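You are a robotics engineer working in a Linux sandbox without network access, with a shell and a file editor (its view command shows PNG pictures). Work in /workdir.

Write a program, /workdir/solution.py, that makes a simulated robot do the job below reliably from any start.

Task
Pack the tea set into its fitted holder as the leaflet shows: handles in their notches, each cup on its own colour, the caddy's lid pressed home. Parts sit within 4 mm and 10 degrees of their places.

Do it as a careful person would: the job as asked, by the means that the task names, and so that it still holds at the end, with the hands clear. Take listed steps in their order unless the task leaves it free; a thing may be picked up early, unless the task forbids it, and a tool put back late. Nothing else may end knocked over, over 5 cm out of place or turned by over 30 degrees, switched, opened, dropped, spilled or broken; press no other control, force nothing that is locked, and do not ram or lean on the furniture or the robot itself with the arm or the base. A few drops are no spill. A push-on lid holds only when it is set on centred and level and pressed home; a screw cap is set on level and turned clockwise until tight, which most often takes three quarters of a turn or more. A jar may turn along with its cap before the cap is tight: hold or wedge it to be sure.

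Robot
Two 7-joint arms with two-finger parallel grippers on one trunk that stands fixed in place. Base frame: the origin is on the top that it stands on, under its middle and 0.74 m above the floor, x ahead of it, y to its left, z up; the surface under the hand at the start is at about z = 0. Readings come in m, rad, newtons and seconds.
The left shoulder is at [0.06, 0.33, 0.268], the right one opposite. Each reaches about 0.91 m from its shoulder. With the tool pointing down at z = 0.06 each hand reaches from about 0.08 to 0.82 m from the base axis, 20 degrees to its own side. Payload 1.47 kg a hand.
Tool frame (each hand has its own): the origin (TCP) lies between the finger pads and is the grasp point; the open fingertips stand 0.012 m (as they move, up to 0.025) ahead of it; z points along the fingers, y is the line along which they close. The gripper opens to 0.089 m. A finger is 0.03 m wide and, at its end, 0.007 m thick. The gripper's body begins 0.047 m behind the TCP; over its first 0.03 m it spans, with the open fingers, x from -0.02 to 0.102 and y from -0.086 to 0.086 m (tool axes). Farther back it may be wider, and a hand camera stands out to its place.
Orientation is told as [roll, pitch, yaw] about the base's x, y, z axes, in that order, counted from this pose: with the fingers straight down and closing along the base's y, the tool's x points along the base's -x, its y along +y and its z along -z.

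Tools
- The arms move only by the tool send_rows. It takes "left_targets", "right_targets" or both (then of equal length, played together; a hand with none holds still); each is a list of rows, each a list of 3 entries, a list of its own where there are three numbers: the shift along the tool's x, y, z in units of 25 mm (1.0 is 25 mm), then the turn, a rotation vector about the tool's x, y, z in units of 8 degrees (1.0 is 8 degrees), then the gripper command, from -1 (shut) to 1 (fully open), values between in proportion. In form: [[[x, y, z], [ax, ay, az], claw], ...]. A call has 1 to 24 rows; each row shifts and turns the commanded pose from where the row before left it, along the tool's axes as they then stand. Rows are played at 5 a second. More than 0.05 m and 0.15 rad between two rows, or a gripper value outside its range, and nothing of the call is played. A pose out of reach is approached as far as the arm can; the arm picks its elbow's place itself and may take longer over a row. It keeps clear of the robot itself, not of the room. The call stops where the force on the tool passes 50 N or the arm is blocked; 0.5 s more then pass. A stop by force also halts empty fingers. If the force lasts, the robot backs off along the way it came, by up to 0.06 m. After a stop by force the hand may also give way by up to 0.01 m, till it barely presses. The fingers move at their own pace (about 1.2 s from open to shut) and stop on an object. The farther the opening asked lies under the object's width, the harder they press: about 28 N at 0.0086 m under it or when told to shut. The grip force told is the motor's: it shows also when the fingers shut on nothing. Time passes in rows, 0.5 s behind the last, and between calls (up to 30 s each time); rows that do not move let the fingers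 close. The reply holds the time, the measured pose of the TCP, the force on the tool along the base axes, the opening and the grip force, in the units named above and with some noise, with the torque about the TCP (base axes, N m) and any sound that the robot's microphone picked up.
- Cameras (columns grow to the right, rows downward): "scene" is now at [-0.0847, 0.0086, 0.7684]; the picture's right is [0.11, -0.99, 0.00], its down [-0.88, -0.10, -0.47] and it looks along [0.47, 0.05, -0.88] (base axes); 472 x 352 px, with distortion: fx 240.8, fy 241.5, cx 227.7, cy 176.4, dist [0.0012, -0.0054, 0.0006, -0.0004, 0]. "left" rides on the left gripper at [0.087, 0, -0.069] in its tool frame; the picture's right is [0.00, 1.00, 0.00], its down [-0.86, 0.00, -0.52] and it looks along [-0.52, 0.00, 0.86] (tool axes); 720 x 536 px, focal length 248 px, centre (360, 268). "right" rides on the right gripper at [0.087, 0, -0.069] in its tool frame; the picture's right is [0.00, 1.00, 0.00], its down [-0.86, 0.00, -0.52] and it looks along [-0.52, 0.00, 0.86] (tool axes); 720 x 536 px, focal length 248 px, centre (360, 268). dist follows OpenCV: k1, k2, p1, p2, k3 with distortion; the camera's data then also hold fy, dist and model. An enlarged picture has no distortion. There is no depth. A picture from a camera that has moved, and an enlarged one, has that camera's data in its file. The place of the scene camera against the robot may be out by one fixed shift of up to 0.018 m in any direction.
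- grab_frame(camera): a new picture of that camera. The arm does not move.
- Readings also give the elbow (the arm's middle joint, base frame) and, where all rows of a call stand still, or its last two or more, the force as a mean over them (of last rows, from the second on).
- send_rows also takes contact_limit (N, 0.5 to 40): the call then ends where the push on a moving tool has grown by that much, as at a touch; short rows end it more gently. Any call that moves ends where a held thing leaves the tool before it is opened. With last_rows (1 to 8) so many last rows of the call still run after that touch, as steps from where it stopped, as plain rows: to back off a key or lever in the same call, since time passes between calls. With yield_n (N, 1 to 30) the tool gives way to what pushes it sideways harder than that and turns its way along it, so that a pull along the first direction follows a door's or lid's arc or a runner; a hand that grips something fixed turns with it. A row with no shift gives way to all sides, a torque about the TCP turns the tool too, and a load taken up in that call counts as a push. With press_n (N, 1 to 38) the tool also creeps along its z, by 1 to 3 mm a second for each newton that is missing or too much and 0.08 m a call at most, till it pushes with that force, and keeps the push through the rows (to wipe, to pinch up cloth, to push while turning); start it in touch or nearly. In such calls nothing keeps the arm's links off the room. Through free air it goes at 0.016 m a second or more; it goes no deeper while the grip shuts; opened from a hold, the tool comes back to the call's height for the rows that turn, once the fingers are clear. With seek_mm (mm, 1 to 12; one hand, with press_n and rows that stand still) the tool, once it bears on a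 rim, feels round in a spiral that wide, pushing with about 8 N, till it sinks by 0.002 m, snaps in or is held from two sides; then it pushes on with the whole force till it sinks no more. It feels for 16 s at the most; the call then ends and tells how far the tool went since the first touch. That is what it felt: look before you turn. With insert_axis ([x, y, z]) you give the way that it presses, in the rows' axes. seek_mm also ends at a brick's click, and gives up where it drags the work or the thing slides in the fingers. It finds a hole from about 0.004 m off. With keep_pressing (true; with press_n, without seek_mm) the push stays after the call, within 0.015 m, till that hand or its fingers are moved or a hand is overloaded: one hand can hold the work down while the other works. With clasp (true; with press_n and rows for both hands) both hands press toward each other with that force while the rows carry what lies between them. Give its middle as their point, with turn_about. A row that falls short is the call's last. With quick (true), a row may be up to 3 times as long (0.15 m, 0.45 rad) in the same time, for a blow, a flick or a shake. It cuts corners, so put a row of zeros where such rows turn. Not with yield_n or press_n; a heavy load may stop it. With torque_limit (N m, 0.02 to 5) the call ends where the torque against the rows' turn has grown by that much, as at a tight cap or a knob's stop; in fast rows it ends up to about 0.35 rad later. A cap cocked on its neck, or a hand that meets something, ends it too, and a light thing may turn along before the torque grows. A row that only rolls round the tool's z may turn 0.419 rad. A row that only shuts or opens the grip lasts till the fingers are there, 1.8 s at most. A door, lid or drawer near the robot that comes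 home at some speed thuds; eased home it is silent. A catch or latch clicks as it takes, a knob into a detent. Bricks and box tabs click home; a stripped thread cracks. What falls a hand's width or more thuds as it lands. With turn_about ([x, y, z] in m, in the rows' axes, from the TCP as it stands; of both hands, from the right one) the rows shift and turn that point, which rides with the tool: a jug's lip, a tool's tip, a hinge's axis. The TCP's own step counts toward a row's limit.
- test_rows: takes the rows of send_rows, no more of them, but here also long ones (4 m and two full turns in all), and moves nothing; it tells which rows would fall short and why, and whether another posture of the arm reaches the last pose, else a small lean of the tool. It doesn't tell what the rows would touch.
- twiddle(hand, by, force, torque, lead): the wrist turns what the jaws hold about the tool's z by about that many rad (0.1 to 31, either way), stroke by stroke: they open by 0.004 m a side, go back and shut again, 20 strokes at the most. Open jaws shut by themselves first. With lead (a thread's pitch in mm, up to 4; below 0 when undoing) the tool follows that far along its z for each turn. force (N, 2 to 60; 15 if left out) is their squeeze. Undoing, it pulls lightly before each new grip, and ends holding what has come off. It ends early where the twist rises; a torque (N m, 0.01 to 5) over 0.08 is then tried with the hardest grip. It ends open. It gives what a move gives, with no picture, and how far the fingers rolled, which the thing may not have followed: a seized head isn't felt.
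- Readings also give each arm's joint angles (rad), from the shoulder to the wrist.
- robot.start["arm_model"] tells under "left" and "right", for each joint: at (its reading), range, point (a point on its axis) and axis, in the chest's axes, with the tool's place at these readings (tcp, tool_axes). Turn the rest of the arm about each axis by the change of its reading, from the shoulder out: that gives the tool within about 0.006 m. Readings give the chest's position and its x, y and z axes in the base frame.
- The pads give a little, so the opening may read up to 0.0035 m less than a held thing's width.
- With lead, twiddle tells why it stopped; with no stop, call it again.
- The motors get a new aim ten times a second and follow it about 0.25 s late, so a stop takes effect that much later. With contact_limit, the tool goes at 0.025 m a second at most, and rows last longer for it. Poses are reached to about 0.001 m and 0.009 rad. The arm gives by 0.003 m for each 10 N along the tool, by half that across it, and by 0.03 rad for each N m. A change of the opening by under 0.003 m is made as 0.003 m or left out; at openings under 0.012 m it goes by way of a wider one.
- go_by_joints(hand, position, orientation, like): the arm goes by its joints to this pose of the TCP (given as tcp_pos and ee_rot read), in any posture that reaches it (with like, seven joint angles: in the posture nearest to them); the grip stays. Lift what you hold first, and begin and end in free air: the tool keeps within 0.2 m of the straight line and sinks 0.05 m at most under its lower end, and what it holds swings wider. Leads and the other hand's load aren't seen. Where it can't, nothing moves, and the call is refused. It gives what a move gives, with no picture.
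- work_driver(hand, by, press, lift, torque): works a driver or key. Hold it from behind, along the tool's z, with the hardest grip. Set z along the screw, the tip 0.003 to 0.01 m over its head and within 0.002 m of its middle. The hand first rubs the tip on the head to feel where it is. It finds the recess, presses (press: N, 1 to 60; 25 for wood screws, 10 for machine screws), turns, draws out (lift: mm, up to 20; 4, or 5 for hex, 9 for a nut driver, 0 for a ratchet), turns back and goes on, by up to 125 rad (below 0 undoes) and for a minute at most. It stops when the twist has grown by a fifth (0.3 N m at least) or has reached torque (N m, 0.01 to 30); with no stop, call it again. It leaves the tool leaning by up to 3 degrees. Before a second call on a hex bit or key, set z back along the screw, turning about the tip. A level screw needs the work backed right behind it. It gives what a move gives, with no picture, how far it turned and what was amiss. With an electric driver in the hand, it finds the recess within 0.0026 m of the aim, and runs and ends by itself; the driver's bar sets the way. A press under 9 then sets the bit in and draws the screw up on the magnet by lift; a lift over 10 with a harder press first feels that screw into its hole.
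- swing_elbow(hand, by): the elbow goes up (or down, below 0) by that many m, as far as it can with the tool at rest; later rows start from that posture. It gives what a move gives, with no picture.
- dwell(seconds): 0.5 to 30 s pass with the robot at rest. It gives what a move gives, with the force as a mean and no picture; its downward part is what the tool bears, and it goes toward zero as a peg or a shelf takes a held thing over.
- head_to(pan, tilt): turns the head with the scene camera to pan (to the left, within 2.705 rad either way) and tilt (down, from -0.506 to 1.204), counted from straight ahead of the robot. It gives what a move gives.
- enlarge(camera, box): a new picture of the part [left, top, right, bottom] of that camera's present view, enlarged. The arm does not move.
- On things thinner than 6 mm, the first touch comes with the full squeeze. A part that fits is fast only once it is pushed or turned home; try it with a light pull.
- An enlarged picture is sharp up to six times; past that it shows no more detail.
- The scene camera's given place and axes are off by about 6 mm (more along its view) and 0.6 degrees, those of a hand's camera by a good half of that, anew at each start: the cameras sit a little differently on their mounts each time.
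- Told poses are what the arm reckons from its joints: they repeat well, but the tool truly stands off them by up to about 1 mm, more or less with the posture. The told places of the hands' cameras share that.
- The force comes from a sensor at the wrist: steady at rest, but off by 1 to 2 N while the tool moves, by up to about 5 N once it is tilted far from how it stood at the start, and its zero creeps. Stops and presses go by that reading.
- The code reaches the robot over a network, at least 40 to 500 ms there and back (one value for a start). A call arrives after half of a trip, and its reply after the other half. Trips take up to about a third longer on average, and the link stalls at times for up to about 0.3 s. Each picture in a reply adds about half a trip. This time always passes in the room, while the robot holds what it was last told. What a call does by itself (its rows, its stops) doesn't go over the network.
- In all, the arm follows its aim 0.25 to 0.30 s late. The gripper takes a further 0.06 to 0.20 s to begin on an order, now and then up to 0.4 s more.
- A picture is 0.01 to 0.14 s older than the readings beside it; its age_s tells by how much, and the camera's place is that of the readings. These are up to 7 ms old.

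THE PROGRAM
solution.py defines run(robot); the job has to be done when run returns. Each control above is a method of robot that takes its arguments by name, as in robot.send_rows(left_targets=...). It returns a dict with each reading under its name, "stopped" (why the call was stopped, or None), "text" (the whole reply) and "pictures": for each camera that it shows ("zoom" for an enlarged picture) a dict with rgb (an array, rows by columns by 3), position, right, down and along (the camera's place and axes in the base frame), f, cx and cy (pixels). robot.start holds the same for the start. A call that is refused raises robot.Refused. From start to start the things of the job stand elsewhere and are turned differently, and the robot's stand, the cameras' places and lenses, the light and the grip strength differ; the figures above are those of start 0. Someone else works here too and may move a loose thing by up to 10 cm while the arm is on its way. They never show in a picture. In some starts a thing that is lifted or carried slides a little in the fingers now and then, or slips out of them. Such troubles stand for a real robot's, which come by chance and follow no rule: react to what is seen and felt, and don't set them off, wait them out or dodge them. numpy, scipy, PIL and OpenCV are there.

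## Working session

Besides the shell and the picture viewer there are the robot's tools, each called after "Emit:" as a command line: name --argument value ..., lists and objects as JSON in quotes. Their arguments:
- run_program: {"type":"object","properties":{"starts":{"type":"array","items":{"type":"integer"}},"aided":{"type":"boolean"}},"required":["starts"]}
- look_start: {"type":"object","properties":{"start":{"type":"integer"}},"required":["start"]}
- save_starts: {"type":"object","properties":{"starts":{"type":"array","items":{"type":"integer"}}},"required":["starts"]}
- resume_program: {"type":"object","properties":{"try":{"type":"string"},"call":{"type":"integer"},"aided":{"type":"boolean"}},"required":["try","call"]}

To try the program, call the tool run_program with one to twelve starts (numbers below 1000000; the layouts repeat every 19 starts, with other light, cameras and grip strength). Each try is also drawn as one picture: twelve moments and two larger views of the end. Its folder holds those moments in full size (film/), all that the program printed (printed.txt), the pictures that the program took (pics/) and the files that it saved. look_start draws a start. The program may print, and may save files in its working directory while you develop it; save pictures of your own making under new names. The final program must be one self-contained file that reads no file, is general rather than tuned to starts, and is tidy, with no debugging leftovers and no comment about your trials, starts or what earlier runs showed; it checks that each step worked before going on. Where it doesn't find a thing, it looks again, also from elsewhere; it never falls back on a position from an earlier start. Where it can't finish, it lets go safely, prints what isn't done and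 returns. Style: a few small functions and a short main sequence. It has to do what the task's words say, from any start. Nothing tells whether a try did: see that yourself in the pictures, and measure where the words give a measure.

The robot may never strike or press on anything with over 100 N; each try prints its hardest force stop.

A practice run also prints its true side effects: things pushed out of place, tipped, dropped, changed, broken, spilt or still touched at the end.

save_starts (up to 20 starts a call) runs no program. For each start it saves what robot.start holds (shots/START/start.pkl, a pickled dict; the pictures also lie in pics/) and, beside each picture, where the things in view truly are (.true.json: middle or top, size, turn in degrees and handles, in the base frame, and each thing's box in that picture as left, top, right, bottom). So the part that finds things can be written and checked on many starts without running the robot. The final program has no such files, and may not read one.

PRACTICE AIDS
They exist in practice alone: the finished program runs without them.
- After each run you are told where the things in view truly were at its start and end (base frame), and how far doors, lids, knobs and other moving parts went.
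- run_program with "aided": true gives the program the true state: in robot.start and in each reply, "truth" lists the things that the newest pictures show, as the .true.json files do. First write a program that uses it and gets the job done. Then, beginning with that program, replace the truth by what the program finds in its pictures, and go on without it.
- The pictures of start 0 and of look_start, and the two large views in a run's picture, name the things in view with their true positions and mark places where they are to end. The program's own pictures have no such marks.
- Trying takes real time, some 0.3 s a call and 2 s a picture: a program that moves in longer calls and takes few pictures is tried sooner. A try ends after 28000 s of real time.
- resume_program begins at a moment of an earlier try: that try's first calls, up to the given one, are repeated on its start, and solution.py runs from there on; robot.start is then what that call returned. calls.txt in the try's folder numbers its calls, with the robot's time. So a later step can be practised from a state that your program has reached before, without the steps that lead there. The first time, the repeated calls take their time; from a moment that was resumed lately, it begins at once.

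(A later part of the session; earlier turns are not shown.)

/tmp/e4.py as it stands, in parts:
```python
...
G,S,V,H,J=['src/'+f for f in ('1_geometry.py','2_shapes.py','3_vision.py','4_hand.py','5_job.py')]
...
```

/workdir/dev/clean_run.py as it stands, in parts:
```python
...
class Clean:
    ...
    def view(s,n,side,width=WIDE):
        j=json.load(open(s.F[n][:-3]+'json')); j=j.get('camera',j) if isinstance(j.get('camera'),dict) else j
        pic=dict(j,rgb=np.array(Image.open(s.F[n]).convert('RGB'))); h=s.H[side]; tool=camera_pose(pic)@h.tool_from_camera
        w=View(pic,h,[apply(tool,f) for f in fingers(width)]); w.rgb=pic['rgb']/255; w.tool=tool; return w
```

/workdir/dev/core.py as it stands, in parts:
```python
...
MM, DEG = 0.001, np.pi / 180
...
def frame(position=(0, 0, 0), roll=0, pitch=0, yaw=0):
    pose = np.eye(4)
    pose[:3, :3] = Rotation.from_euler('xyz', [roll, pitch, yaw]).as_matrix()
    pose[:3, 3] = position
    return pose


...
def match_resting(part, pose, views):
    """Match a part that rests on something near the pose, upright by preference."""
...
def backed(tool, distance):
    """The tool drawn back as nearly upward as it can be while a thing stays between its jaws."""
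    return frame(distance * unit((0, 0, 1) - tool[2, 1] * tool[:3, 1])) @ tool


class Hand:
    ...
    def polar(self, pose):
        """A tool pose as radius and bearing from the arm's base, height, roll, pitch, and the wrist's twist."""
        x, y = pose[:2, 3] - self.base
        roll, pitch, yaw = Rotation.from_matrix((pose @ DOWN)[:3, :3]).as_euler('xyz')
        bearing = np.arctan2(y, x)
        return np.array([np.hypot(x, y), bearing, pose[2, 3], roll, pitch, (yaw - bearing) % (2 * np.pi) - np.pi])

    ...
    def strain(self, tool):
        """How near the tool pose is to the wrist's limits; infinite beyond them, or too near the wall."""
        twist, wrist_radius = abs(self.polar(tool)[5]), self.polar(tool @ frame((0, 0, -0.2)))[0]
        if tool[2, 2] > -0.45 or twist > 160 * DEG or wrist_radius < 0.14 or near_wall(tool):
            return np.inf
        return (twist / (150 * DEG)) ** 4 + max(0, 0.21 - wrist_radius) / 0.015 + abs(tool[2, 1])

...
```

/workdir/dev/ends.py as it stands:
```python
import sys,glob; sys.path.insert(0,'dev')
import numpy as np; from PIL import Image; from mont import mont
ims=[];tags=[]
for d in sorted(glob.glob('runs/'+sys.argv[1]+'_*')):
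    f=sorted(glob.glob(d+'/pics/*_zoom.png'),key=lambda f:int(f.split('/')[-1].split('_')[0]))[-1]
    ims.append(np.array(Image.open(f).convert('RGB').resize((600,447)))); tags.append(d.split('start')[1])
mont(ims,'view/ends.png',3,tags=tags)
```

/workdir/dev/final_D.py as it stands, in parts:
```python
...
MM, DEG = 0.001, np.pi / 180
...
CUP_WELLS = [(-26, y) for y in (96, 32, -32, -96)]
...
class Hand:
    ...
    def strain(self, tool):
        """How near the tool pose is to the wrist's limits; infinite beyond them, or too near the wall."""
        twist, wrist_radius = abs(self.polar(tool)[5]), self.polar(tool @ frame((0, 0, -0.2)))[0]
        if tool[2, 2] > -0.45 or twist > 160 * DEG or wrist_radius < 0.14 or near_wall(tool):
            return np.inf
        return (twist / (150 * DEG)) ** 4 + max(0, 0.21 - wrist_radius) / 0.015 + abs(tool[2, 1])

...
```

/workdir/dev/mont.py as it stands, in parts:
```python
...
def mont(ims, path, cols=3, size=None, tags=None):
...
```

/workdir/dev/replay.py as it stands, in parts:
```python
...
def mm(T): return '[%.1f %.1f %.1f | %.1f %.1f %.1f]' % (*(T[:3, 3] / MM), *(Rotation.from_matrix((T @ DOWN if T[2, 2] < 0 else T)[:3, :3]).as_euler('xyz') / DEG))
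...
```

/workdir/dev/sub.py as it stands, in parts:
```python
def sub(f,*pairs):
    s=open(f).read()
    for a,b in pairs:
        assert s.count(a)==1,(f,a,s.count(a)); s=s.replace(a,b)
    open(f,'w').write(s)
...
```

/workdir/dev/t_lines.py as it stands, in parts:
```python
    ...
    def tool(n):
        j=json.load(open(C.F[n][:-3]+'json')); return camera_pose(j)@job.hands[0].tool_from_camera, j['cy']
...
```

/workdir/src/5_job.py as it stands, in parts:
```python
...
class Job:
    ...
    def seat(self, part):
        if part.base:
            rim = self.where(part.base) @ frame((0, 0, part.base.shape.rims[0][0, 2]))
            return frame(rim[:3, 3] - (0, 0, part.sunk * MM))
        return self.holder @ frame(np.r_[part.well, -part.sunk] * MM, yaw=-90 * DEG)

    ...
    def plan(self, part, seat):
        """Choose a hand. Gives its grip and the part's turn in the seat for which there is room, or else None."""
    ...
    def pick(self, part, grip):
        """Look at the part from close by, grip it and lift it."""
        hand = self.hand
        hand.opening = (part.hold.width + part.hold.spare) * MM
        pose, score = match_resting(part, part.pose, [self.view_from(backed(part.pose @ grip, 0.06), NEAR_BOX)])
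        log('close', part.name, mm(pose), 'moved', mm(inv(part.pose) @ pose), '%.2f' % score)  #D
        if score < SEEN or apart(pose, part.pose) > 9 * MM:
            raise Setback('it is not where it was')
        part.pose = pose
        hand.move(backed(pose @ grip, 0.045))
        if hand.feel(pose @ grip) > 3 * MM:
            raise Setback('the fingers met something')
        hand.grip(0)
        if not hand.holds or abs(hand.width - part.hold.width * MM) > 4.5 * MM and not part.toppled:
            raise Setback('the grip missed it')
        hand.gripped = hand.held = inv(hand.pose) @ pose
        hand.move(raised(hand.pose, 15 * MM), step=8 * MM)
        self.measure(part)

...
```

```bash
cd /workdir && cp dev/final_D.py solution.py && grep -E "^(BIAS|IN|SETBACK|lowered)" runs/043_start1048/log.txt; grep "^held" runs/043_start1048/log.txt | sed -n '1p;$p'
```

```text
BIAS (0, 0)
lowered white cup [-0.5 -0.8 -1.2 | -0.0 0.0 0.2]
IN
BIAS (1.8, 0)
lowered white cup [-0.5 -0.1 7.4 | 0.0 -0.2 -0.1]
lowered white cup [-0.5 -0.2 6.6 | -0.1 0.1 0.4]
lowered white cup [-0.5 -0.3 9.1 | -0.1 0.2 -0.1]
lowered white cup [-2.0 0.6 10.2 | 0.3 0.1 -0.2]
lowered white cup [-1.1 -1.1 -1.0 | 0.1 0.3 -0.1]
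IN
BIAS (0, 1.8)
lowered white cup [0.3 0.4 6.6 | 0.1 0.1 0.1]
lowered white cup [0.2 -0.2 6.5 | 0.2 0.1 0.2]
lowered white cup [-0.8 1.4 9.8 | -0.3 0.2 0.2]
lowered white cup [-1.2 0.8 10.2 | -0.1 -0.1 0.1]
lowered white cup [-0.3 -1.0 8.1 | 0.2 0.2 0.0]
lowered white cup [0.6 -0.2 -1.4 | 0.4 -0.3 -0.0]
IN
BIAS (-1.8, 0)
lowered white cup [-0.2 -0.0 6.7 | -0.1 -0.2 -0.1]
lowered white cup [-0.5 0.3 -1.2 | -0.2 0.1 0.1]
IN
BIAS (0, -1.8)
lowered white cup [0.1 0.2 6.6 | 0.3 -0.3 0.1]
lowered white cup [0.1 0.4 7.2 | -0.1 0.1 0.1]
lowered white cup [-0.8 1.1 6.5 | 0.4 0.1 -0.3]
lowered white cup [-1.1 1.1 6.4 | 0.3 0.1 -0.3]
lowered white cup [-1.4 -1.1 -1.3 | 0.2 0.1 0.2]
IN
BIAS (1.3, 1.3)
lowered white cup [-0.1 0.2 7.0 | 0.2 0.0 -0.1]
lowered white cup [-0.4 -0.2 8.6 | 0.0 -0.1 -0.2]
lowered white cup [0.2 1.2 9.8 | -0.1 -0.2 -0.1]
lowered white cup [-0.7 -0.1 9.3 | -0.0 -0.1 0.4]
lowered white cup [-0.5 -1.1 6.9 | -0.1 -0.1 -0.1]
lowered white cup [1.0 -1.2 -0.7 | 0.0 -0.0 -0.0]
IN
BIAS (-1.3, -1.3)
lowered white cup [-1.2 -0.2 7.2 | 0.0 -0.1 -0.0]
lowered white cup [-1.0 -0.0 7.3 | 0.0 0.2 0.3]
lowered white cup [-0.3 1.7 -0.4 | -0.1 -0.3 0.2]
IN
lowered white cup [-0.6 0.2 -0.6 | -0.0 -0.0 0.1]
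held white cup [0.5 0.1 50.6 | -0.1 -0.4 -60.3] slid [-0.1 0.2 0.2 | -0.1 -0.1 0.0] 0.60
held white cup [0.5 0.1 51.3 | 0.1 -0.7 -60.3] slid [0.0 0.0 0.0 | -0.0 -0.0 0.0] 0.55
```

```bash
cd /workdir && cat > dev/setbacks.py <<'EOF'
"""The close look before each look-round, and two views of that look-round."""
import sys,glob; sys.path.insert(0,'dev')
import numpy as np,re; from PIL import Image; from mont import mont
ims=[];tags=[]
for run in sys.argv[1:]:
    d=glob.glob('runs/'+run+'*')[0]
    fs=sorted(glob.glob(d+'/pics/*_zoom.png'),key=lambda f:int(f.split('/')[-1].split('_')[0]))
    calls=[l.split()[3] for l in open(d+'/calls.txt')]; ns=[k+1 for k,c in enumerate(calls) if c=='enlarge']; F=dict(zip(ns[-len(fs):],fs))
    s=''.join(c[0] for c in calls)
    for m in re.finditer(r'gs{1,3}es{1,3}es{1,3}e(?=t|s+g)',s):
        k=ns.index(m.end()); print(run,ns[k-3:k+2],s[ns[k-3]-1:m.end()])
        for n in (ns[k-3],ns[k-1],ns[k+1]): ims.append(np.array(Image.open(F[n]).convert('RGB').resize((520,387)))); tags.append(run[-4:]+' '+str(n))
mont(ims,'view/p.png',3,tags=tags)
EOF
python dev/setbacks.py 041_start1045 041_start1047 040_start1040 041_start1046
```

```text
041_start1045 [117, 126, 128, 130, 134] essssssgsesese
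041_start1047 [124, 133, 135, 137, 141] essssssgsesese
040_start1040 [115, 122, 124, 126, 134] essssgsesese
041_start1046 [57, 64, 66, 68, 76] essssgsesese
```

View /workdir/view/p.png

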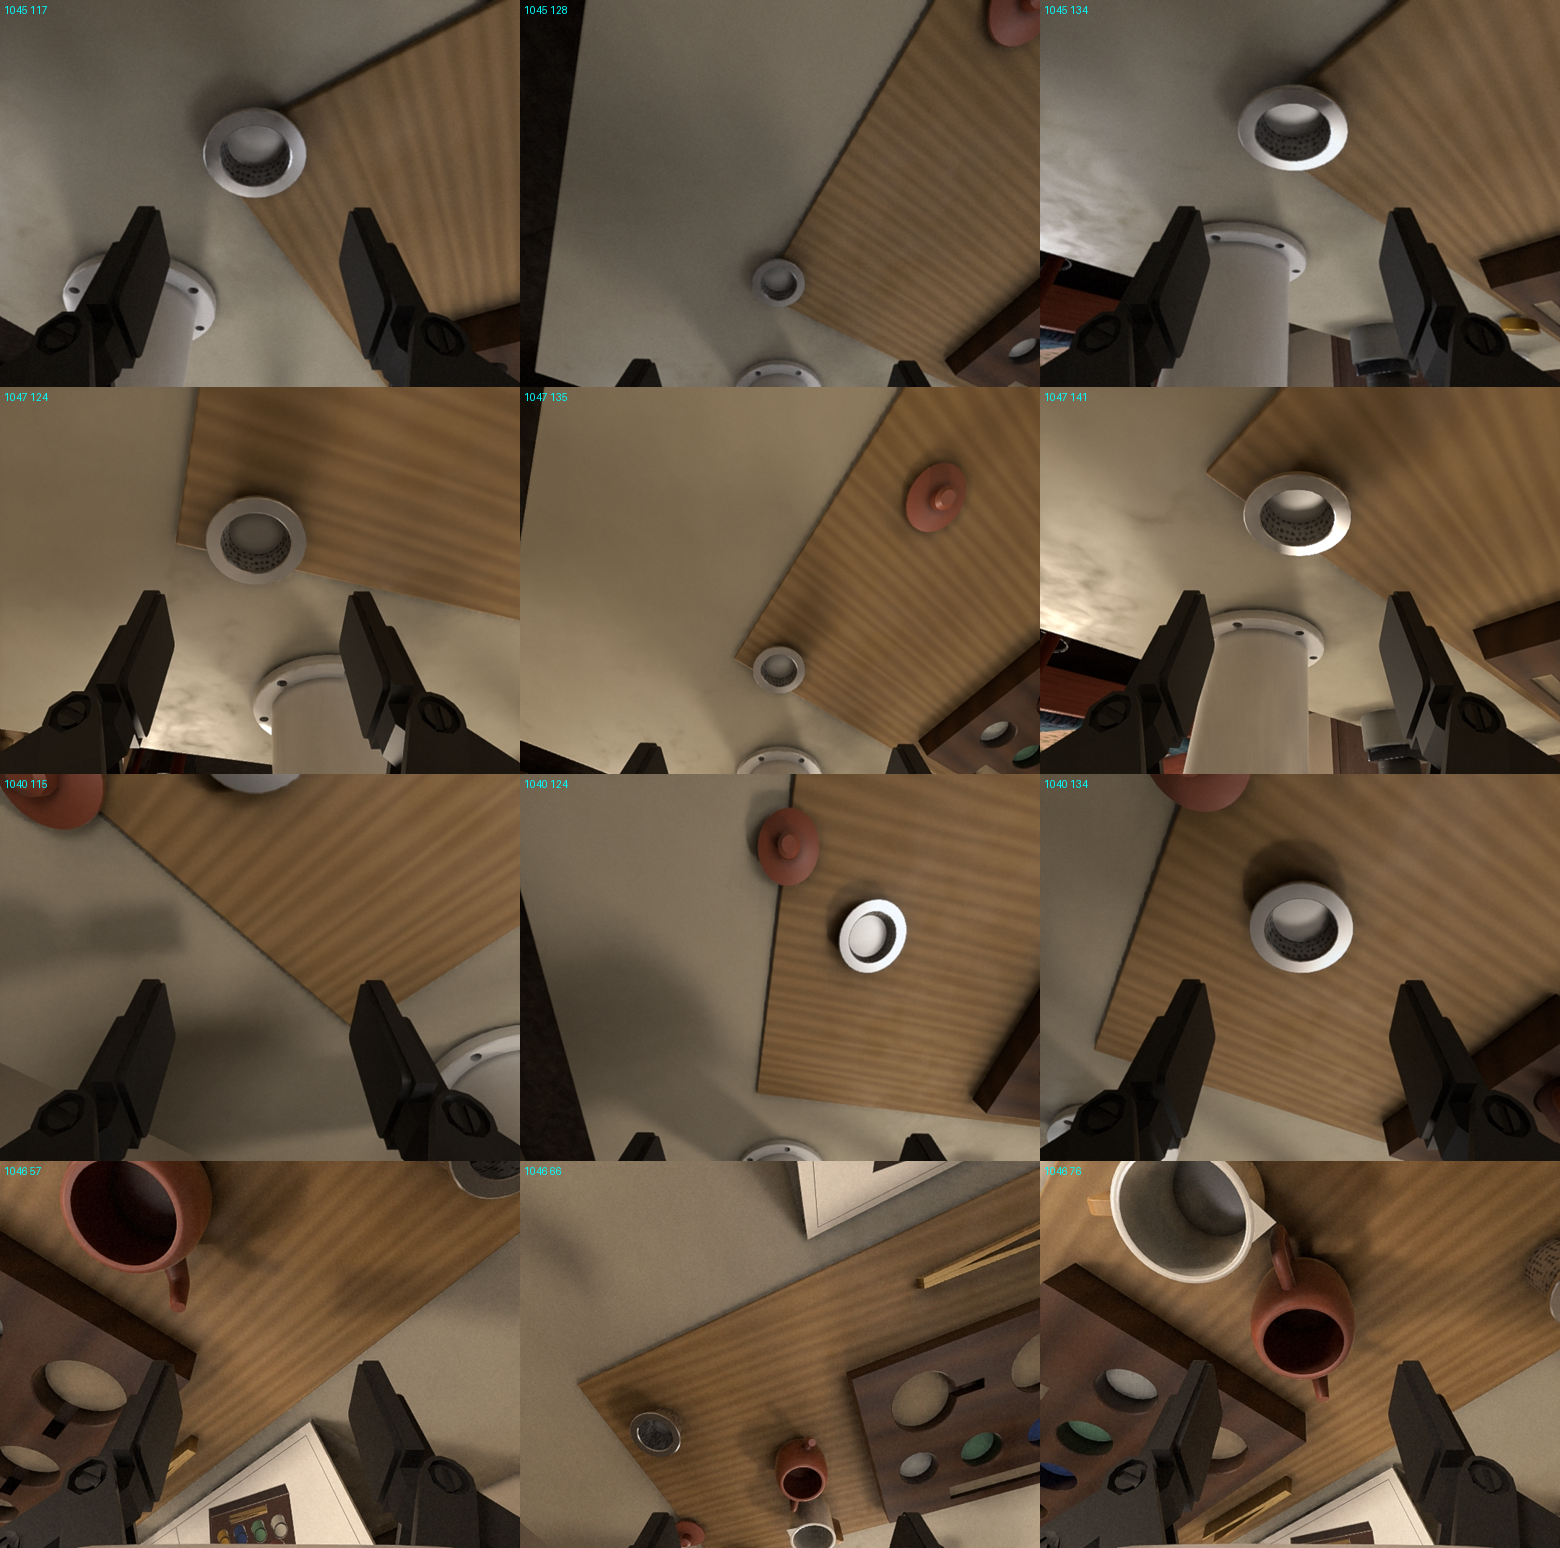

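```bash
cd /workdir && sed -n 114,122p runs/041_start1045/calls.txt | tr '\n' ';'; echo; sed -n 121,129p runs/041_start1047/calls.txt | tr '\n' ';'; echo; cat > /tmp/t.py <<'EOF'
import sys; sys.path.insert(0,'dev')
from clean_run import *
for run,n,xy in (('041_start1045',117,(0.225,0.421)),('041_start1047',124,(0.218,0.434))):
    C=Clean(run); p=C.P['sieve']; p.pose=frame((*xy,0.006)); v=C.view(n,'left',68.4*MM)
    pose,s=match_resting(p,p.pose,[v]); h=C.H['left']
    print(run,'tool',mm(v.tool),'sieve',mm(pose),'%.2f'%s,'goal about',mm(backed(v.tool,-0.06)),'strain',h.strain(backed(v.tool,-0.06)),h.polar(v.tool),h.polar(v.tool@frame((0,0,-0.2)))[0])
EOF
python /tmp/t.py; cat > solution.py <<'EOF'
def run(robot):
    def say(tag, r): print(tag, r.get('stopped'), r['left_tcp_pos'], r['left_ee_rot'], r['left_contact_force'], r['left_ft_torque'], r['left_joint angles'])
    say('start', robot.start); print(robot.start['text'][-500:])
    robot.enlarge(camera='left', box=[150, 140, 570, 453])
    for k in range(2):
        say('down', robot.send_rows(left_targets=[[[0, 0, 0.08], [0, 0, 0], 0.53]] * 2, contact_limit=5))
EOF
```

```text
114 313.1 s test_rows;115 313.4 s test_rows;116 317.1 s send_rows;117 317.4 s enlarge;118 319.0 s send_rows;119 320.2 s send_rows;120 322.3 s send_rows;121 323.7 s send_rows;122 327.2 s send_rows;
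121 339.9 s test_rows;122 340.4 s test_rows;123 344.1 s send_rows;124 344.5 s enlarge;125 346.2 s send_rows;126 347.6 s send_rows;127 349.5 s send_rows;128 351.0 s send_rows;129 354.2 s send_rows;
041_start1045 tool [225.6 421.9 98.6 | 0.5 -0.9 -119.9] sieve [225.4 421.0 6.3 | -0.8 -0.1 0.0] 0.71 goal about [226.1 421.7 38.6 | 0.5 -0.9 -119.9] strain 1.2439476827204463 [ 0.18943257  0.50680035  0.09858669  0.00939893 -0.01598028  0.54263776] 0.19122636409810612
041_start1047 tool [219.4 433.7 98.2 | 0.3 -0.1 -165.1] sieve [219.1 433.8 6.3 | -0.9 -0.5 0.0] 0.63 goal about [219.5 433.4 38.2 | 0.3 -0.1 -165.1] strain 1.2977074335244505 [ 0.19019758  0.57679238  0.09819091  0.00553963 -0.00095133 -0.31593334] 0.19072525021140987
```

Emit:
resume_program --try "041_start1045" --call 119

```text
start 1045: the program ran to its end; ended at 323 s after 3 calls; force stops 0; side effects: none; picture: runs/044_start1045/film.png
truly, at the start (base frame, m): clay teapot middle [0.466, 0.24, 0.032], turned -78.0 degrees; deep infuser middle [0.422, 0.442, 0.021], turned -43.0 degrees; clay teapot lid middle [0.494, 0.377, 0.02], turned -177.0 degrees; white pitcher middle [0.239, 0.248, 0.035], turned -170.0 degrees; shallow sieve middle [0.225, 0.421, 0.015], turned -51.0 degrees; small white cup middle [0.404, -0.357, 0.024], turned -133.0 degrees; small green cup middle [0.39, -0.255, 0.024], turned 153.0 degrees; small blue cup middle [0.289, -0.247, 0.024], turned 37.0 degrees; small yellow cup middle [0.379, -0.179, 0.024], turned -105.0 degrees; red tea caddy middle [0.445, -0.18, 0.034], turned -90.0 degrees; bamboo tongs middle [0.493, -0.035, 0.014], turned -80.0 degrees; gold caddy lid middle [0.182, -0.081, 0.011], turned -14.0 degrees; tea set leaflet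 middle [0.625, 0.03, 0.133], turned -90.0 degrees; fitted tea holder middle [0.32, 0.03, 0.02], turned -90.0 degrees; tea board middle [0.35, 0.03, 0.003], turned -90.0 degrees
truly, at the end (base frame, m): clay teapot middle [0.369, 0.11, 0.046], turned -90.0 degrees; deep infuser middle [0.368, 0.111, 0.058], turned -174.0 degrees; clay teapot lid middle [0.494, 0.377, 0.02], turned -177.0 degrees; white pitcher middle [0.368, 0.003, 0.049], turned -90.0 degrees; shallow sieve middle [0.225, 0.421, 0.015], turned -51.0 degrees; small white cup middle [0.404, -0.357, 0.024], turned -133.0 degrees; small green cup middle [0.39, -0.255, 0.024], turned 153.0 degrees; small blue cup middle [0.289, -0.247, 0.024], turned 37.0 degrees; small yellow cup middle [0.379, -0.179, 0.024], turned -105.0 degrees; red tea caddy middle [0.445, -0.18, 0.034], turned -90.0 degrees; bamboo tongs middle [0.493, -0.035, 0.014], turned -81.0 degrees; gold caddy lid middle [0.182, -0.081, 0.011], turned -14.0 degrees; fitted tea holder middle [0.32, 0.03, 0.02], turned -90.0 degrees; tea board middle [0.35, 0.03, 0.003], turned -90.0 degrees
start None [0.2252, 0.4217, 0.0791] [0.007, -0.018, -2.092] [-0.3, -0.2, 0.1] [0.04, -0.02, 0.0] [-0.78, -0.915, 0.412, 3.159, 0.431, 0.913, 0.253]
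s: [0.3198, -0.4802, 0.3298]
right_ee_rot: [0.001, -0.004, -3.138]
right_contact_force: [-0.1, 0.3, -0.2]
right_ft_torque: [-0.06, -0.01, 0.0]
right_grip_width: 0.089
right_finger_force: 0.1
right_joint angles: [-0.525, -0.609, 0.003, 2.293, -0.002, 1.459, -0.525]
right_elbow: [-0.0479, -0.2671, 0.5379]
left joints allow a turn about the tool's z of: [3.316, 0.0]
chest position: [0.0002, 0.0001, 0.268]
chest axes: [[1.0, 0.0, 0.0], [0.0, 1.0, 0.0], [0.0, 0.0, 1.0]]
head pan, tilt: [0.169, 1.077]
down None [0.2252, 0.4217, 0.0792] [0.007, -0.018, -2.092] [-0.3, -0.4, 0.2] [0.06, -0.03, 0.0] [-0.778, -0.915, 0.41, 3.159, 0.431, 0.913, 0.253]
down None [0.2252, 0.4217, 0.0792] [0.007, -0.018, -2.092] [-0.3, -0.3, 0.2] [0.05, -0.03, 0.0] [-0.778, -0.915, 0.41, 3.159, 0.431, 0.913, 0.253]
```

Emit:
resume_program --try "041_start1047" --call 126

```text
start 1047: the program ran to its end; ended at 351 s after 3 calls; force stops 0; side effects: none; picture: runs/045_start1047/film.png
truly, at the start (base frame, m): clay teapot middle [0.426, 0.288, 0.032], turned 87.0 degrees; deep infuser middle [0.416, 0.494, 0.021], turned 104.0 degrees; clay teapot lid middle [0.415, 0.412, 0.02], turned 120.0 degrees; white pitcher middle [0.232, 0.296, 0.035], turned -17.0 degrees; shallow sieve middle [0.218, 0.434, 0.015], turned -157.0 degrees; small white cup middle [0.248, -0.156, 0.024], turned 75.0 degrees; small green cup middle [0.373, -0.288, 0.024], turned -97.0 degrees; small blue cup middle [0.187, -0.29, 0.022], turned -18.0 degrees; small yellow cup middle [0.4, -0.125, 0.024], turned 153.0 degrees; red tea caddy middle [0.477, -0.099, 0.034], turned -124.0 degrees; bamboo tongs middle [0.458, 0.138, 0.014], turned -79.0 degrees; gold caddy lid middle [0.414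, -0.199, 0.014], turned 41.0 degrees; fitted tea holder middle [0.32, 0.08, 0.02], turned -90.0 degrees; tea board middle [0.35, 0.08, 0.003], turned -90.0 degrees; tea set leaflet middle [0.626, 0.138, 0.133], turned -90.0 degrees
truly, at the end (base frame, m): clay teapot middle [0.369, 0.16, 0.046], turned -90.0 degrees; deep infuser middle [0.369, 0.162, 0.058], turned -46.0 degrees; clay teapot lid middle [0.415, 0.412, 0.02], turned 120.0 degrees; white pitcher middle [0.368, 0.053, 0.049], turned -90.0 degrees; shallow sieve middle [0.218, 0.434, 0.015], turned -157.0 degrees; small white cup middle [0.248, -0.156, 0.024], turned 75.0 degrees; small green cup middle [0.373, -0.288, 0.024], turned -97.0 degrees; small blue cup middle [0.187, -0.29, 0.022], turned -18.0 degrees; small yellow cup middle [0.4, -0.125, 0.024], turned 152.0 degrees; red tea caddy middle [0.477, -0.099, 0.034], turned -124.0 degrees; bamboo tongs middle [0.458, 0.138, 0.014], turned -79.0 degrees; gold caddy lid middle [0.414, -0.199, 0.014], turned 41.0 degrees; fitted tea holder middle [0.32, 0.08, 0.02], turned -90.0 degrees; tea board middle [0.35, 0.08, 0.003], turned -90.0 degrees
start None [0.2181, 0.4351, 0.0798] [0.019, 0.004, -2.871] [0.0, -0.1, -0.3] [0.02, 0.0, -0.01] [-0.859, -0.923, 0.403, 3.163, 0.433, 0.909, -0.613]
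_tcp_pos: [0.3195, -0.4797, 0.3299]
right_ee_rot: [0.0, 0.003, 3.142]
right_contact_force: [0.2, -0.1, 0.2]
right_ft_torque: [0.02, 0.03, 0.01]
right_grip_width: 0.0887
right_finger_force: 0.2
right_joint angles: [-0.524, -0.614, -0.002, 2.297, 0.002, 1.456, -0.524]
right_elbow: [-0.0488, -0.2671, 0.5379]
left joints allow a turn about the tool's z of: [2.443, 0.0]
chest position: [0.0, -0.0001, 0.268]
chest axes: [[1.0, 0.0, 0.0], [0.0, 1.0, 0.0], [0.0, 0.0, 1.0]]
head pan, tilt: [0.183, 1.107]
down None [0.2182, 0.435, 0.0799] [0.019, 0.004, -2.873] [-0.2, 0.0, -0.5] [0.01, -0.02, 0.0] [-0.857, -0.923, 0.403, 3.163, 0.431, 0.911, -0.613]
down None [0.2182, 0.435, 0.0799] [0.019, 0.004, -2.873] [-0.2, -0.1, -0.3] [0.02, -0.03, -0.01] [-0.857, -0.923, 0.403, 3.163, 0.431, 0.911, -0.613]
```

```bash
cd /workdir && cp dev/final_D.py solution.py
```

```text
(no output)
```

```bash
cd /workdir && cat > /tmp/t.py <<'EOF'
import sys; sys.path.insert(0,'dev')
from clean_run import *
for run,name,xyz,yaw in (('041_start1045','sieve',(0.225,0.421,.006),0),('041_start1047','sieve',(0.218,0.434,.006),0),('040_start1042','sieve',(0.197,0.434,.006),0),('040_start1043','sieve',(0.165,0.361,0),0),('041_start1046','sieve',(0.204,0.333,.006),0),('041_start1047','pitcher',(0.227,0.297,.006),-17),('041_start1045','pitcher',(0.245,0.25,.006),-170),('040_start1044','teapot lid',(0.206,0.19,.006),0),('040_start1041','green cup',(0.222,-0.25,.006),0),('040_start1041','blue cup',(0.233,-0.37,.006),0),('040_start1040','caddy lid',(0.255,-0.26,.006),0),('039_start1036','infuser',(0.261,0.339,.006),0)):
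    C=Clean(run); job=C.job; p=C.P[name]; p.pose=frame(xyz,yaw=yaw*DEG)
    for c,w in zip(job.parts[7:11],CUP_WELLS): c.well=w
    for q in job.parts[:job.parts.index(p)]: q.pose,q.packed=inv(job.holder)@job.seat(q),True
    def use(h): job.hand=h
    job.use=use
    for h in job.hands: h.reaches=lambda *a:True
    g,_=job.plan(p,job.seat(p)); t=p.pose@g
    print(run[-4:],name,job.hand.side,'lean',p.leans,mm(t),'wrist radius %.3f'%job.hand.polar(t@frame((0,0,-0.2)))[0])
EOF
python /tmp/t.py; python - <<'EOF'
import sys; sys.path.insert(0,'dev')
from sub import *
sub('src/4_hand.py',("max(0, 0.21 - wrist_radius) / 0.015","max(0, 0.21 - wrist_radius) / 0.009"))
sub('src/5_job.py',("the fingers met something","the fingers stopped short of it"))
EOF
./build.sh; cp dev/final_D.py solution.py; python /tmp/t.py
```

```text
1045 sieve left lean (-15,) [228.9 423.2 37.8 | 0.0 -15.0 -150.0] wrist radius 0.245
1047 sieve left lean (-15,) [221.9 436.2 37.8 | 0.0 -15.0 -150.0] wrist radius 0.245
1042 sieve left lean (-15,) [200.9 436.2 37.8 | 0.0 -15.0 -150.0] wrist radius 0.228
1043 sieve left lean (-30,) [173.3 363.2 30.1 | 0.0 -30.0 -165.0] wrist radius 0.218
1046 sieve left lean (-15,) [208.4 333.0 37.8 | 0.0 -15.0 180.0] wrist radius 0.200
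1047 pitcher left lean (-15,) [229.1 296.9 55.9 | 0.0 -15.0 178.0] wrist radius 0.224
1045 pitcher left lean (0,) [245.0 250.0 56.2 | 0.0 0.0 25.0] wrist radius 0.202
1044 teapot lid left lean (0,) [206.0 190.0 48.5 | 0.0 0.0 135.0] wrist radius 0.202
1041 green cup right lean (-15,) [224.6 -248.5 51.4 | 0.0 -15.0 -150.0] wrist radius 0.235
1041 blue cup right lean (0,) [233.0 -370.0 51.8 | 0.0 0.0 165.0] wrist radius 0.178
1040 caddy lid right lean (0,) [255.0 -260.0 35.5 | 0.0 0.0 -165.0] wrist radius 0.207
1036 infuser left lean (0,) [261.0 339.0 57.6 | 0.0 0.0 180.0] wrist radius 0.201
1176 dev/final.py
1045 sieve left lean (-15,) [228.9 423.2 37.8 | 0.0 -15.0 -150.0] wrist radius 0.245
1047 sieve left lean (-15,) [221.9 436.2 37.8 | 0.0 -15.0 -150.0] wrist radius 0.245
1042 sieve left lean (-15,) [200.9 436.2 37.8 | 0.0 -15.0 -150.0] wrist radius 0.228
1043 sieve left lean (-30,) [173.3 363.2 30.1 | 0.0 -30.0 -165.0] wrist radius 0.218
1046 sieve left lean (-15,) [208.4 333.0 37.8 | 0.0 -15.0 180.0] wrist radius 0.200
1047 pitcher left lean (-15,) [229.1 296.9 55.9 | 0.0 -15.0 178.0] wrist radius 0.224
1045 pitcher left lean (0,) [245.0 250.0 56.2 | 0.0 0.0 25.0] wrist radius 0.202
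1044 teapot lid left lean (0,) [206.0 190.0 48.5 | 0.0 0.0 135.0] wrist radius 0.202
1041 green cup right lean (-15,) [224.6 -248.5 51.4 | 0.0 -15.0 -150.0] wrist radius 0.235
1041 blue cup right lean (-15,) [236.0 -370.8 51.4 | 0.0 -15.0 165.0] wrist radius 0.232
1040 caddy lid right lean (0,) [255.0 -260.0 35.5 | 0.0 0.0 -165.0] wrist radius 0.207
1036 infuser left lean (0,) [261.0 339.0 57.6 | 0.0 0.0 180.0] wrist radius 0.201
```

```bash
cd /workdir && cp dev/final.py dev/final_E.py && cp -r src src_E && cp dev/final.py solution.py && md5sum solution.py && diff dev/final_D.py solution.py; awk 'length>120' solution.py | wc -l; python -m pyflakes solution.py 2>&1 | head
```

```text
c6a8dc627e4c64d389be47f83ffc140e  solution.py
653c653
<         return (twist / (150 * DEG)) ** 4 + max(0, 0.21 - wrist_radius) / 0.015 + abs(tool[2, 1])
---
>         return (twist / (150 * DEG)) ** 4 + max(0, 0.21 - wrist_radius) / 0.009 + abs(tool[2, 1])
1002c1002
<             raise Setback('the fingers met something')
---
>             raise Setback('the fingers stopped short of it')
1038c1038
<         """Lower the part into its seat by touch. If it keeps catching on the rim, feel round for the seat."""
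---
>         """Lower the part into its seat by touch. If it keeps catching on the rim, try a little to each side."""
1040c1040
<         for attempt in range(3):
---
>         for aside in np.vstack([np.zeros((2, 3)), ring(1.3, 0, count=5)]):
1042,1043c1042
<             seated = self.seat(part) @ spin @ inv(hand.held)
<             deep_enough = seated[2, 3] + (part.sunk / 2 if part.gap else 3) * MM
---
>             seated = frame(aside) @ self.seat(part) @ spin @ inv(hand.held)
1046,1048c1045
<             if attempt == 2 and not part.shape.keyed and hand.pose[2, 3] > deep_enough:
<                 hand.play([hand.pose] * 2, press_n=6, seek_mm=4, insert_axis=(-hand.pose[2, :3]).tolist())
<             if hand.pose[2, 3] < deep_enough or not hand.holds:
---
>             if hand.pose[2, 3] < seated[2, 3] + (part.sunk / 2 if part.gap else 3) * MM or not hand.holds:
0
python3.13: No module named pyflakes
```

Emit:
run_program --starts '[1050,1051,1052,1053,1054]'

```text
start 1050: the program ran to its end; ended at 680 s after 332 calls; force stops 0; side effects: none; picture: runs/046_start1050/film.png
truly, at the start (base frame, m): clay teapot middle [0.425, 0.201, 0.032], turned 110.0 degrees; deep infuser middle [0.408, 0.361, 0.024], turned 162.0 degrees; clay teapot lid middle [0.516, 0.231, 0.017], turned 76.0 degrees; white pitcher middle [0.181, 0.38, 0.033], turned 101.0 degrees; shallow sieve middle [0.175, 0.235, 0.009], turned 34.0 degrees; small white cup middle [0.363, -0.293, 0.024], turned -14.0 degrees; small green cup middle [0.385, -0.413, 0.024], turned -103.0 degrees; small blue cup middle [0.225, -0.297, 0.024], turned -32.0 degrees; small yellow cup middle [0.369, -0.201, 0.024], turned -70.0 degrees; red tea caddy middle [0.445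, -0.23, 0.034], turned -90.0 degrees; bamboo tongs middle [0.463, -0.038, 0.014], turned -82.0 degrees; gold caddy lid middle [0.508, -0.375, 0.013], turned -151.0 degrees; tea set leaflet middle [0.623, -0.09, 0.133], turned -90.0 degrees; fitted tea holder middle [0.32, -0.02, 0.02], turned -90.0 degrees; tea board middle [0.35, -0.02, 0.003], turned -90.0 degrees
truly, at the end (base frame, m): clay teapot middle [0.369, 0.06, 0.046], turned -90.0 degrees; deep infuser middle [0.369, 0.062, 0.058], turned 84.0 degrees; clay teapot lid middle [0.368, 0.061, 0.082], turned 31.0 degrees; white pitcher middle [0.368, -0.048, 0.049], turned -89.0 degrees; shallow sieve middle [0.368, -0.042, 0.073], turned 17.0 degrees; small white cup middle [0.295, 0.076, 0.038], turned 16.0 degrees; small green cup middle [0.295, 0.012, 0.038], turned 3.0 degrees; small blue cup middle [0.295, -0.052, 0.038], turned 118.0 degrees; small yellow cup middle [0.295, -0.117, 0.038], turned 171.0 degrees; red tea caddy middle [0.37, -0.122, 0.048], turned -31.0 degrees; bamboo tongs middle [0.248, -0.02, 0.036], turned -90.0 degrees; gold caddy lid middle [0.37, -0.122, 0.072], turned -92.0 degrees
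The tea set is packed.

start 1051: the program ran to its end; ended at 721 s after 340 calls; force stops 0; side effects: none; picture: runs/046_start1051/film.png
truly, at the start (base frame, m): clay teapot middle [0.425, 0.201, 0.032], turned 110.0 degrees; deep infuser middle [0.405, 0.389, 0.021], turned 120.0 degrees; clay teapot lid middle [0.181, 0.197, 0.017], turned -168.0 degrees; white pitcher middle [0.313, 0.282, 0.035], turned -145.0 degrees; shallow sieve middle [0.183, 0.293, 0.012], turned 151.0 degrees; small white cup middle [0.331, -0.407, 0.024], turned 24.0 degrees; small green cup middle [0.378, -0.302, 0.024], turned -167.0 degrees; small blue cup middle [0.218, -0.291, 0.024], turned -137.0 degrees; small yellow cup middle [0.374, -0.197, 0.024], turned -162.0 degrees; red tea caddy middle [0.459, -0.239, 0.034], turned -77.0 degrees; bamboo tongs middle [0.478, 0.001, 0.014], turned -90.0 degrees; gold caddy lid middle [0.517, -0.325, 0.012], turned -24.0 degrees; fitted tea holder middle [0.32, -0.02, 0.02], turned -90.0 degrees; tea board middle [0.35, -0.02, 0.003], turned -90.0 degrees; tea set leaflet middle [0.625, -0.02, 0.133], turned -90.0 degrees
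truly, at the end (base frame, m): clay teapot middle [0.368, 0.06, 0.046], turned -90.0 degrees; deep infuser middle [0.368, 0.061, 0.058], turned -27.0 degrees; clay teapot lid middle [0.367, 0.061, 0.082], turned -167.0 degrees; white pitcher middle [0.368, -0.048, 0.049], turned -90.0 degrees; shallow sieve middle [0.367, -0.041, 0.073], turned 86.0 degrees; small white cup middle [0.294, 0.077, 0.038], turned 24.0 degrees; small green cup middle [0.294, 0.012, 0.038], turned -91.0 degrees; small blue cup middle [0.294, -0.052, 0.038], turned 17.0 degrees; small yellow cup middle [0.295, -0.116, 0.038], turned 63.0 degrees; red tea caddy middle [0.369, -0.122, 0.048], turned -18.0 degrees; bamboo tongs middle [0.247, -0.02, 0.036], turned -90.0 degrees; gold caddy lid middle [0.369, -0.122, 0.072], turned 104.0 degrees
caddy lid: it has swung in the hand
The tea set is packed.

start 1052: the program ran to its end; ended at 1216 s after 463 calls; force stops 0; side effects: none; picture: runs/046_start1052/film.png
truly, at the start (base frame, m): clay teapot middle [0.476, 0.299, 0.032], turned 95.0 degrees; deep infuser middle [0.358, 0.467, 0.024], turned 134.0 degrees; clay teapot lid middle [0.201, 0.27, 0.02], turned -12.0 degrees; white pitcher middle [0.463, 0.463, 0.035], turned -87.0 degrees; small white cup middle [0.348, -0.195, 0.024], turned 104.0 degrees; small green cup middle [0.179, -0.102, 0.021], turned 89.0 degrees; small blue cup middle [0.181, -0.207, 0.021], turned -77.0 degrees; small yellow cup middle [0.491, -0.035, 0.024], turned -73.0 degrees; red tea caddy middle [0.484, 0.175, 0.034], turned 98.0 degrees; bamboo tongs middle [0.315, -0.133, 0.014], turned -8.0 degrees; gold caddy lid middle [0.425, -0.256, 0.014], turned -172.0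 degrees; tea set leaflet middle [0.625, 0.08, 0.133], turned -90.0 degrees; fitted tea holder middle [0.32, 0.08, 0.02], turned -90.0 degrees; tea board middle [0.35, 0.08, 0.003], turned -90.0 degrees
truly, at the end (base frame, m): clay teapot middle [0.367, 0.161, 0.046], turned -89.0 degrees; deep infuser middle [0.368, 0.162, 0.058], turned 47.0 degrees; clay teapot lid middle [0.369, 0.162, 0.082], turned 47.0 degrees; white pitcher middle [0.369, 0.053, 0.049], turned -90.0 degrees; shallow sieve middle [0.369, 0.058, 0.073], turned -122.0 degrees; small white cup middle [0.294, 0.176, 0.038], turned 85.0 degrees; small green cup middle [0.294, 0.112, 0.038], turned 178.0 degrees; small blue cup middle [0.294, 0.048, 0.038], turned -3.0 degrees; small yellow cup middle [0.294, -0.016, 0.038], turned 17.0 degrees; red tea caddy middle [0.368, -0.022, 0.048], turned 11.0 degrees; bamboo tongs middle [0.247, 0.08, 0.036], turned -90.0 degrees; gold caddy lid middle [0.368, -0.022, 0.072], turned 144.0 degrees
truly, parts that move: television wall switch turns from -8 (shut) to 8 (open) degrees: 8 at the start, 8 to 8 on the way, 8 at the end
white cup: it is not where it was
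The tea set is packed.

start 1053: the program ran to its end; ended at 650 s after 298 calls; force stops 0; side effects: none; picture: runs/046_start1053/film.png
truly, at the start (base frame, m): clay teapot middle [0.396, 0.181, 0.032], turned 180.0 degrees; deep infuser middle [0.325, 0.372, 0.024], turned -166.0 degrees; clay teapot lid middle [0.487, 0.342, 0.02], turned 91.0 degrees; white pitcher middle [0.308, 0.286, 0.035], turned -107.0 degrees; shallow sieve middle [0.18, 0.298, 0.012], turned 32.0 degrees; small white cup middle [0.48, -0.404, 0.024], turned 27.0 degrees; small green cup middle [0.452, -0.279, 0.024], turned 33.0 degrees; small blue cup middle [0.243, -0.382, 0.024], turned -114.0 degrees; small yellow cup middle [0.35, -0.23, 0.024], turned -90.0 degrees; red tea caddy middle [0.475, -0.144, 0.034], turned 3.0 degrees; bamboo tongs middle [0.465, -0.02, 0.014], turned -90.0 degrees; gold caddy lid middle [0.367, -0.338, 0.014], turned 50.0 degrees; tea set leaflet middle [0.625, -0.02, 0.133], turned -90.0 degrees; fitted tea holder middle [0.32, -0.02, 0.02], turned -90.0 degrees; tea board middle [0.35, -0.02, 0.003], turned -90.0 degrees
truly, at the end (base frame, m): clay teapot middle [0.368, 0.06, 0.046], turned -90.0 degrees; deep infuser middle [0.369, 0.062, 0.058], turned 148.0 degrees; clay teapot lid middle [0.368, 0.062, 0.082], turned 16.0 degrees; white pitcher middle [0.369, -0.047, 0.049], turned -90.0 degrees; shallow sieve middle [0.37, -0.042, 0.073], turned -40.0 degrees; small white cup middle [0.294, 0.077, 0.038], turned 88.0 degrees; small green cup middle [0.293, 0.014, 0.038], turned 79.0 degrees; small blue cup middle [0.294, -0.051, 0.038], turned 51.0 degrees; small yellow cup middle [0.295, -0.115,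 0.038], turned -164.0 degrees; red tea caddy middle [0.368, -0.121, 0.048], turned 33.0 degrees; bamboo tongs middle [0.247, -0.019, 0.036], turned -90.0 degrees; gold caddy lid middle [0.368, -0.121, 0.072], turned 125.0 degrees
The tea set is packed.

start 1054: the program ran to its end; ended at 957 s after 419 calls; force stops 0; side effects: none; picture: runs/046_start1054/film.png
truly, at the start (base frame, m): clay teapot middle [0.425, 0.301, 0.032], turned 110.0 degrees; deep infuser middle [0.335, 0.349, 0.024], turned -66.0 degrees; clay teapot lid middle [0.487, 0.475, 0.02], turned -56.0 degrees; white pitcher middle [0.25, 0.282, 0.035], turned -102.0 degrees; shallow sieve middle [0.185, 0.401, 0.012], turned 63.0 degrees; small white cup middle [0.185, -0.143, 0.022], turned -58.0 degrees; small green cup middle [0.513, -0.264, 0.022], turned -29.0 degrees; small blue cup middle [0.213, -0.222, 0.024], turned -65.0 degrees; small yellow cup middle [0.35, -0.13, 0.024], turned -90.0 degrees; red tea caddy middle [0.446, -0.108, 0.034], turned 23.0 degrees; bamboo tongs middle [0.467, -0.006, 0.014], turned 64.0 degrees; gold caddy lid middle [0.339, -0.249, 0.014], turned -179.0 degrees; tea set leaflet middle [0.627, 0.077, 0.133], turned -91.0 degrees; fitted tea holder middle [0.32, 0.08, 0.02], turned -90.0 degrees; tea board middle [0.35, 0.08, 0.003], turned -90.0 degrees
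truly, at the end (base frame, m): clay teapot middle [0.368, 0.161, 0.046], turned -90.0 degrees; deep infuser middle [0.369, 0.161, 0.058], turned -139.0 degrees; clay teapot lid middle [0.368, 0.161, 0.082], turned -131.0 degrees; white pitcher middle [0.368, 0.053, 0.049], turned -89.0 degrees; shallow sieve middle [0.367, 0.058, 0.073], turned -24.0 degrees; small white cup middle [0.294, 0.177, 0.038], turned 80.0 degrees; small green cup middle [0.294, 0.113, 0.038], turned 69.0 degrees; small blue cup middle [0.295, 0.048, 0.038], turned 52.0 degrees; small yellow cup middle [0.295, -0.016, 0.038], turned -63.0 degrees; red tea caddy middle [0.369, -0.023, 0.048], turned 83.0 degrees; bamboo tongs middle [0.247, 0.08, 0.036], turned -90.0 degrees; gold caddy lid middle [0.369, -0.023, 0.072], turned -134.0 degrees
yellow cup: stopped in row 12 (right hand): the held thing left the tool; the commanded pose is now the measured one
yellow cup: it is not where it was
yellow cup: the yellow cup had to be set down elsewhere first
The tea set is packed.
```

```bash
cd /workdir && python dev/ends.py 046 && python - <<'EOF'
for r in ('046_start1052','046_start1054'):
    L=[l.split() for l in open(f'runs/{r}/calls.txt')]; out=''; prev=''
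    for n,t,_,c in L:
        if c[0]=='t' and prev!='t': out+=f'\n{n}@{t} '
        out+=c[0]; prev=c[0]
    print(r,out)
EOF
```

```text
046_start1052 sgsgsesessesessessesessessssgsesessesessessesessesssg
54@215.5 ttsessssessessssesssg
75@261.1 ttsessssessesssse
92@296.5 ttsessssesesssse
108@329.8 ttsessssessesssse
125@368.7 ttsessssesesssse
141@400.8 ttsessssesessssessssg
162@446.0 ttsessssesessssessssssssg
187@500.8 ttsessssgsesese
202@541.7 ttsessssessesessssessssessssg
231@604.2 ttsessssesesssse
247@639.6 ttsessssesessssessssg
268@689.7 ttssessssesessssesssg
289@737.0 ttsessssesessssessssgssessessssgsesesessssg
332@853.2 ttssessssesessssessssessssessssssssgssessessssgsesessesessessesssgsesessesessessesssgssesesesssg
428@1133.0 ttsessssesessssessssssssgssessessssg
046_start1054 sgsgsesessesessessesessessssgsesessesessessesessesssg
54@193.7 ttsessssessessssesssg
75@230.8 ttsessssesessssesssg
95@268.4 ttsessssesesssse
111@293.6 ttsessssessessssesssg
132@332.5 ttsessssesessssesssg
152@367.6 ttsessssesessssesssg
172@403.2 ttsessssesessssessssssssg
197@447.7 ttssessssesesssse
214@477.4 ttssessssessesessssesessssessssg
246@532.5 ttsessssesesssse
262@561.9 ttsessssessssssgsesesesssg
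288@627.0 ttsessssgsesessesessessesssgsesessesessessesssgsesese
341@794.0 ttssesssses
352@811.5 ttttsssssssgsesese
370@857.4 ttsessssessessssesssg
391@897.4 ttssessssessessssessessessssg
```

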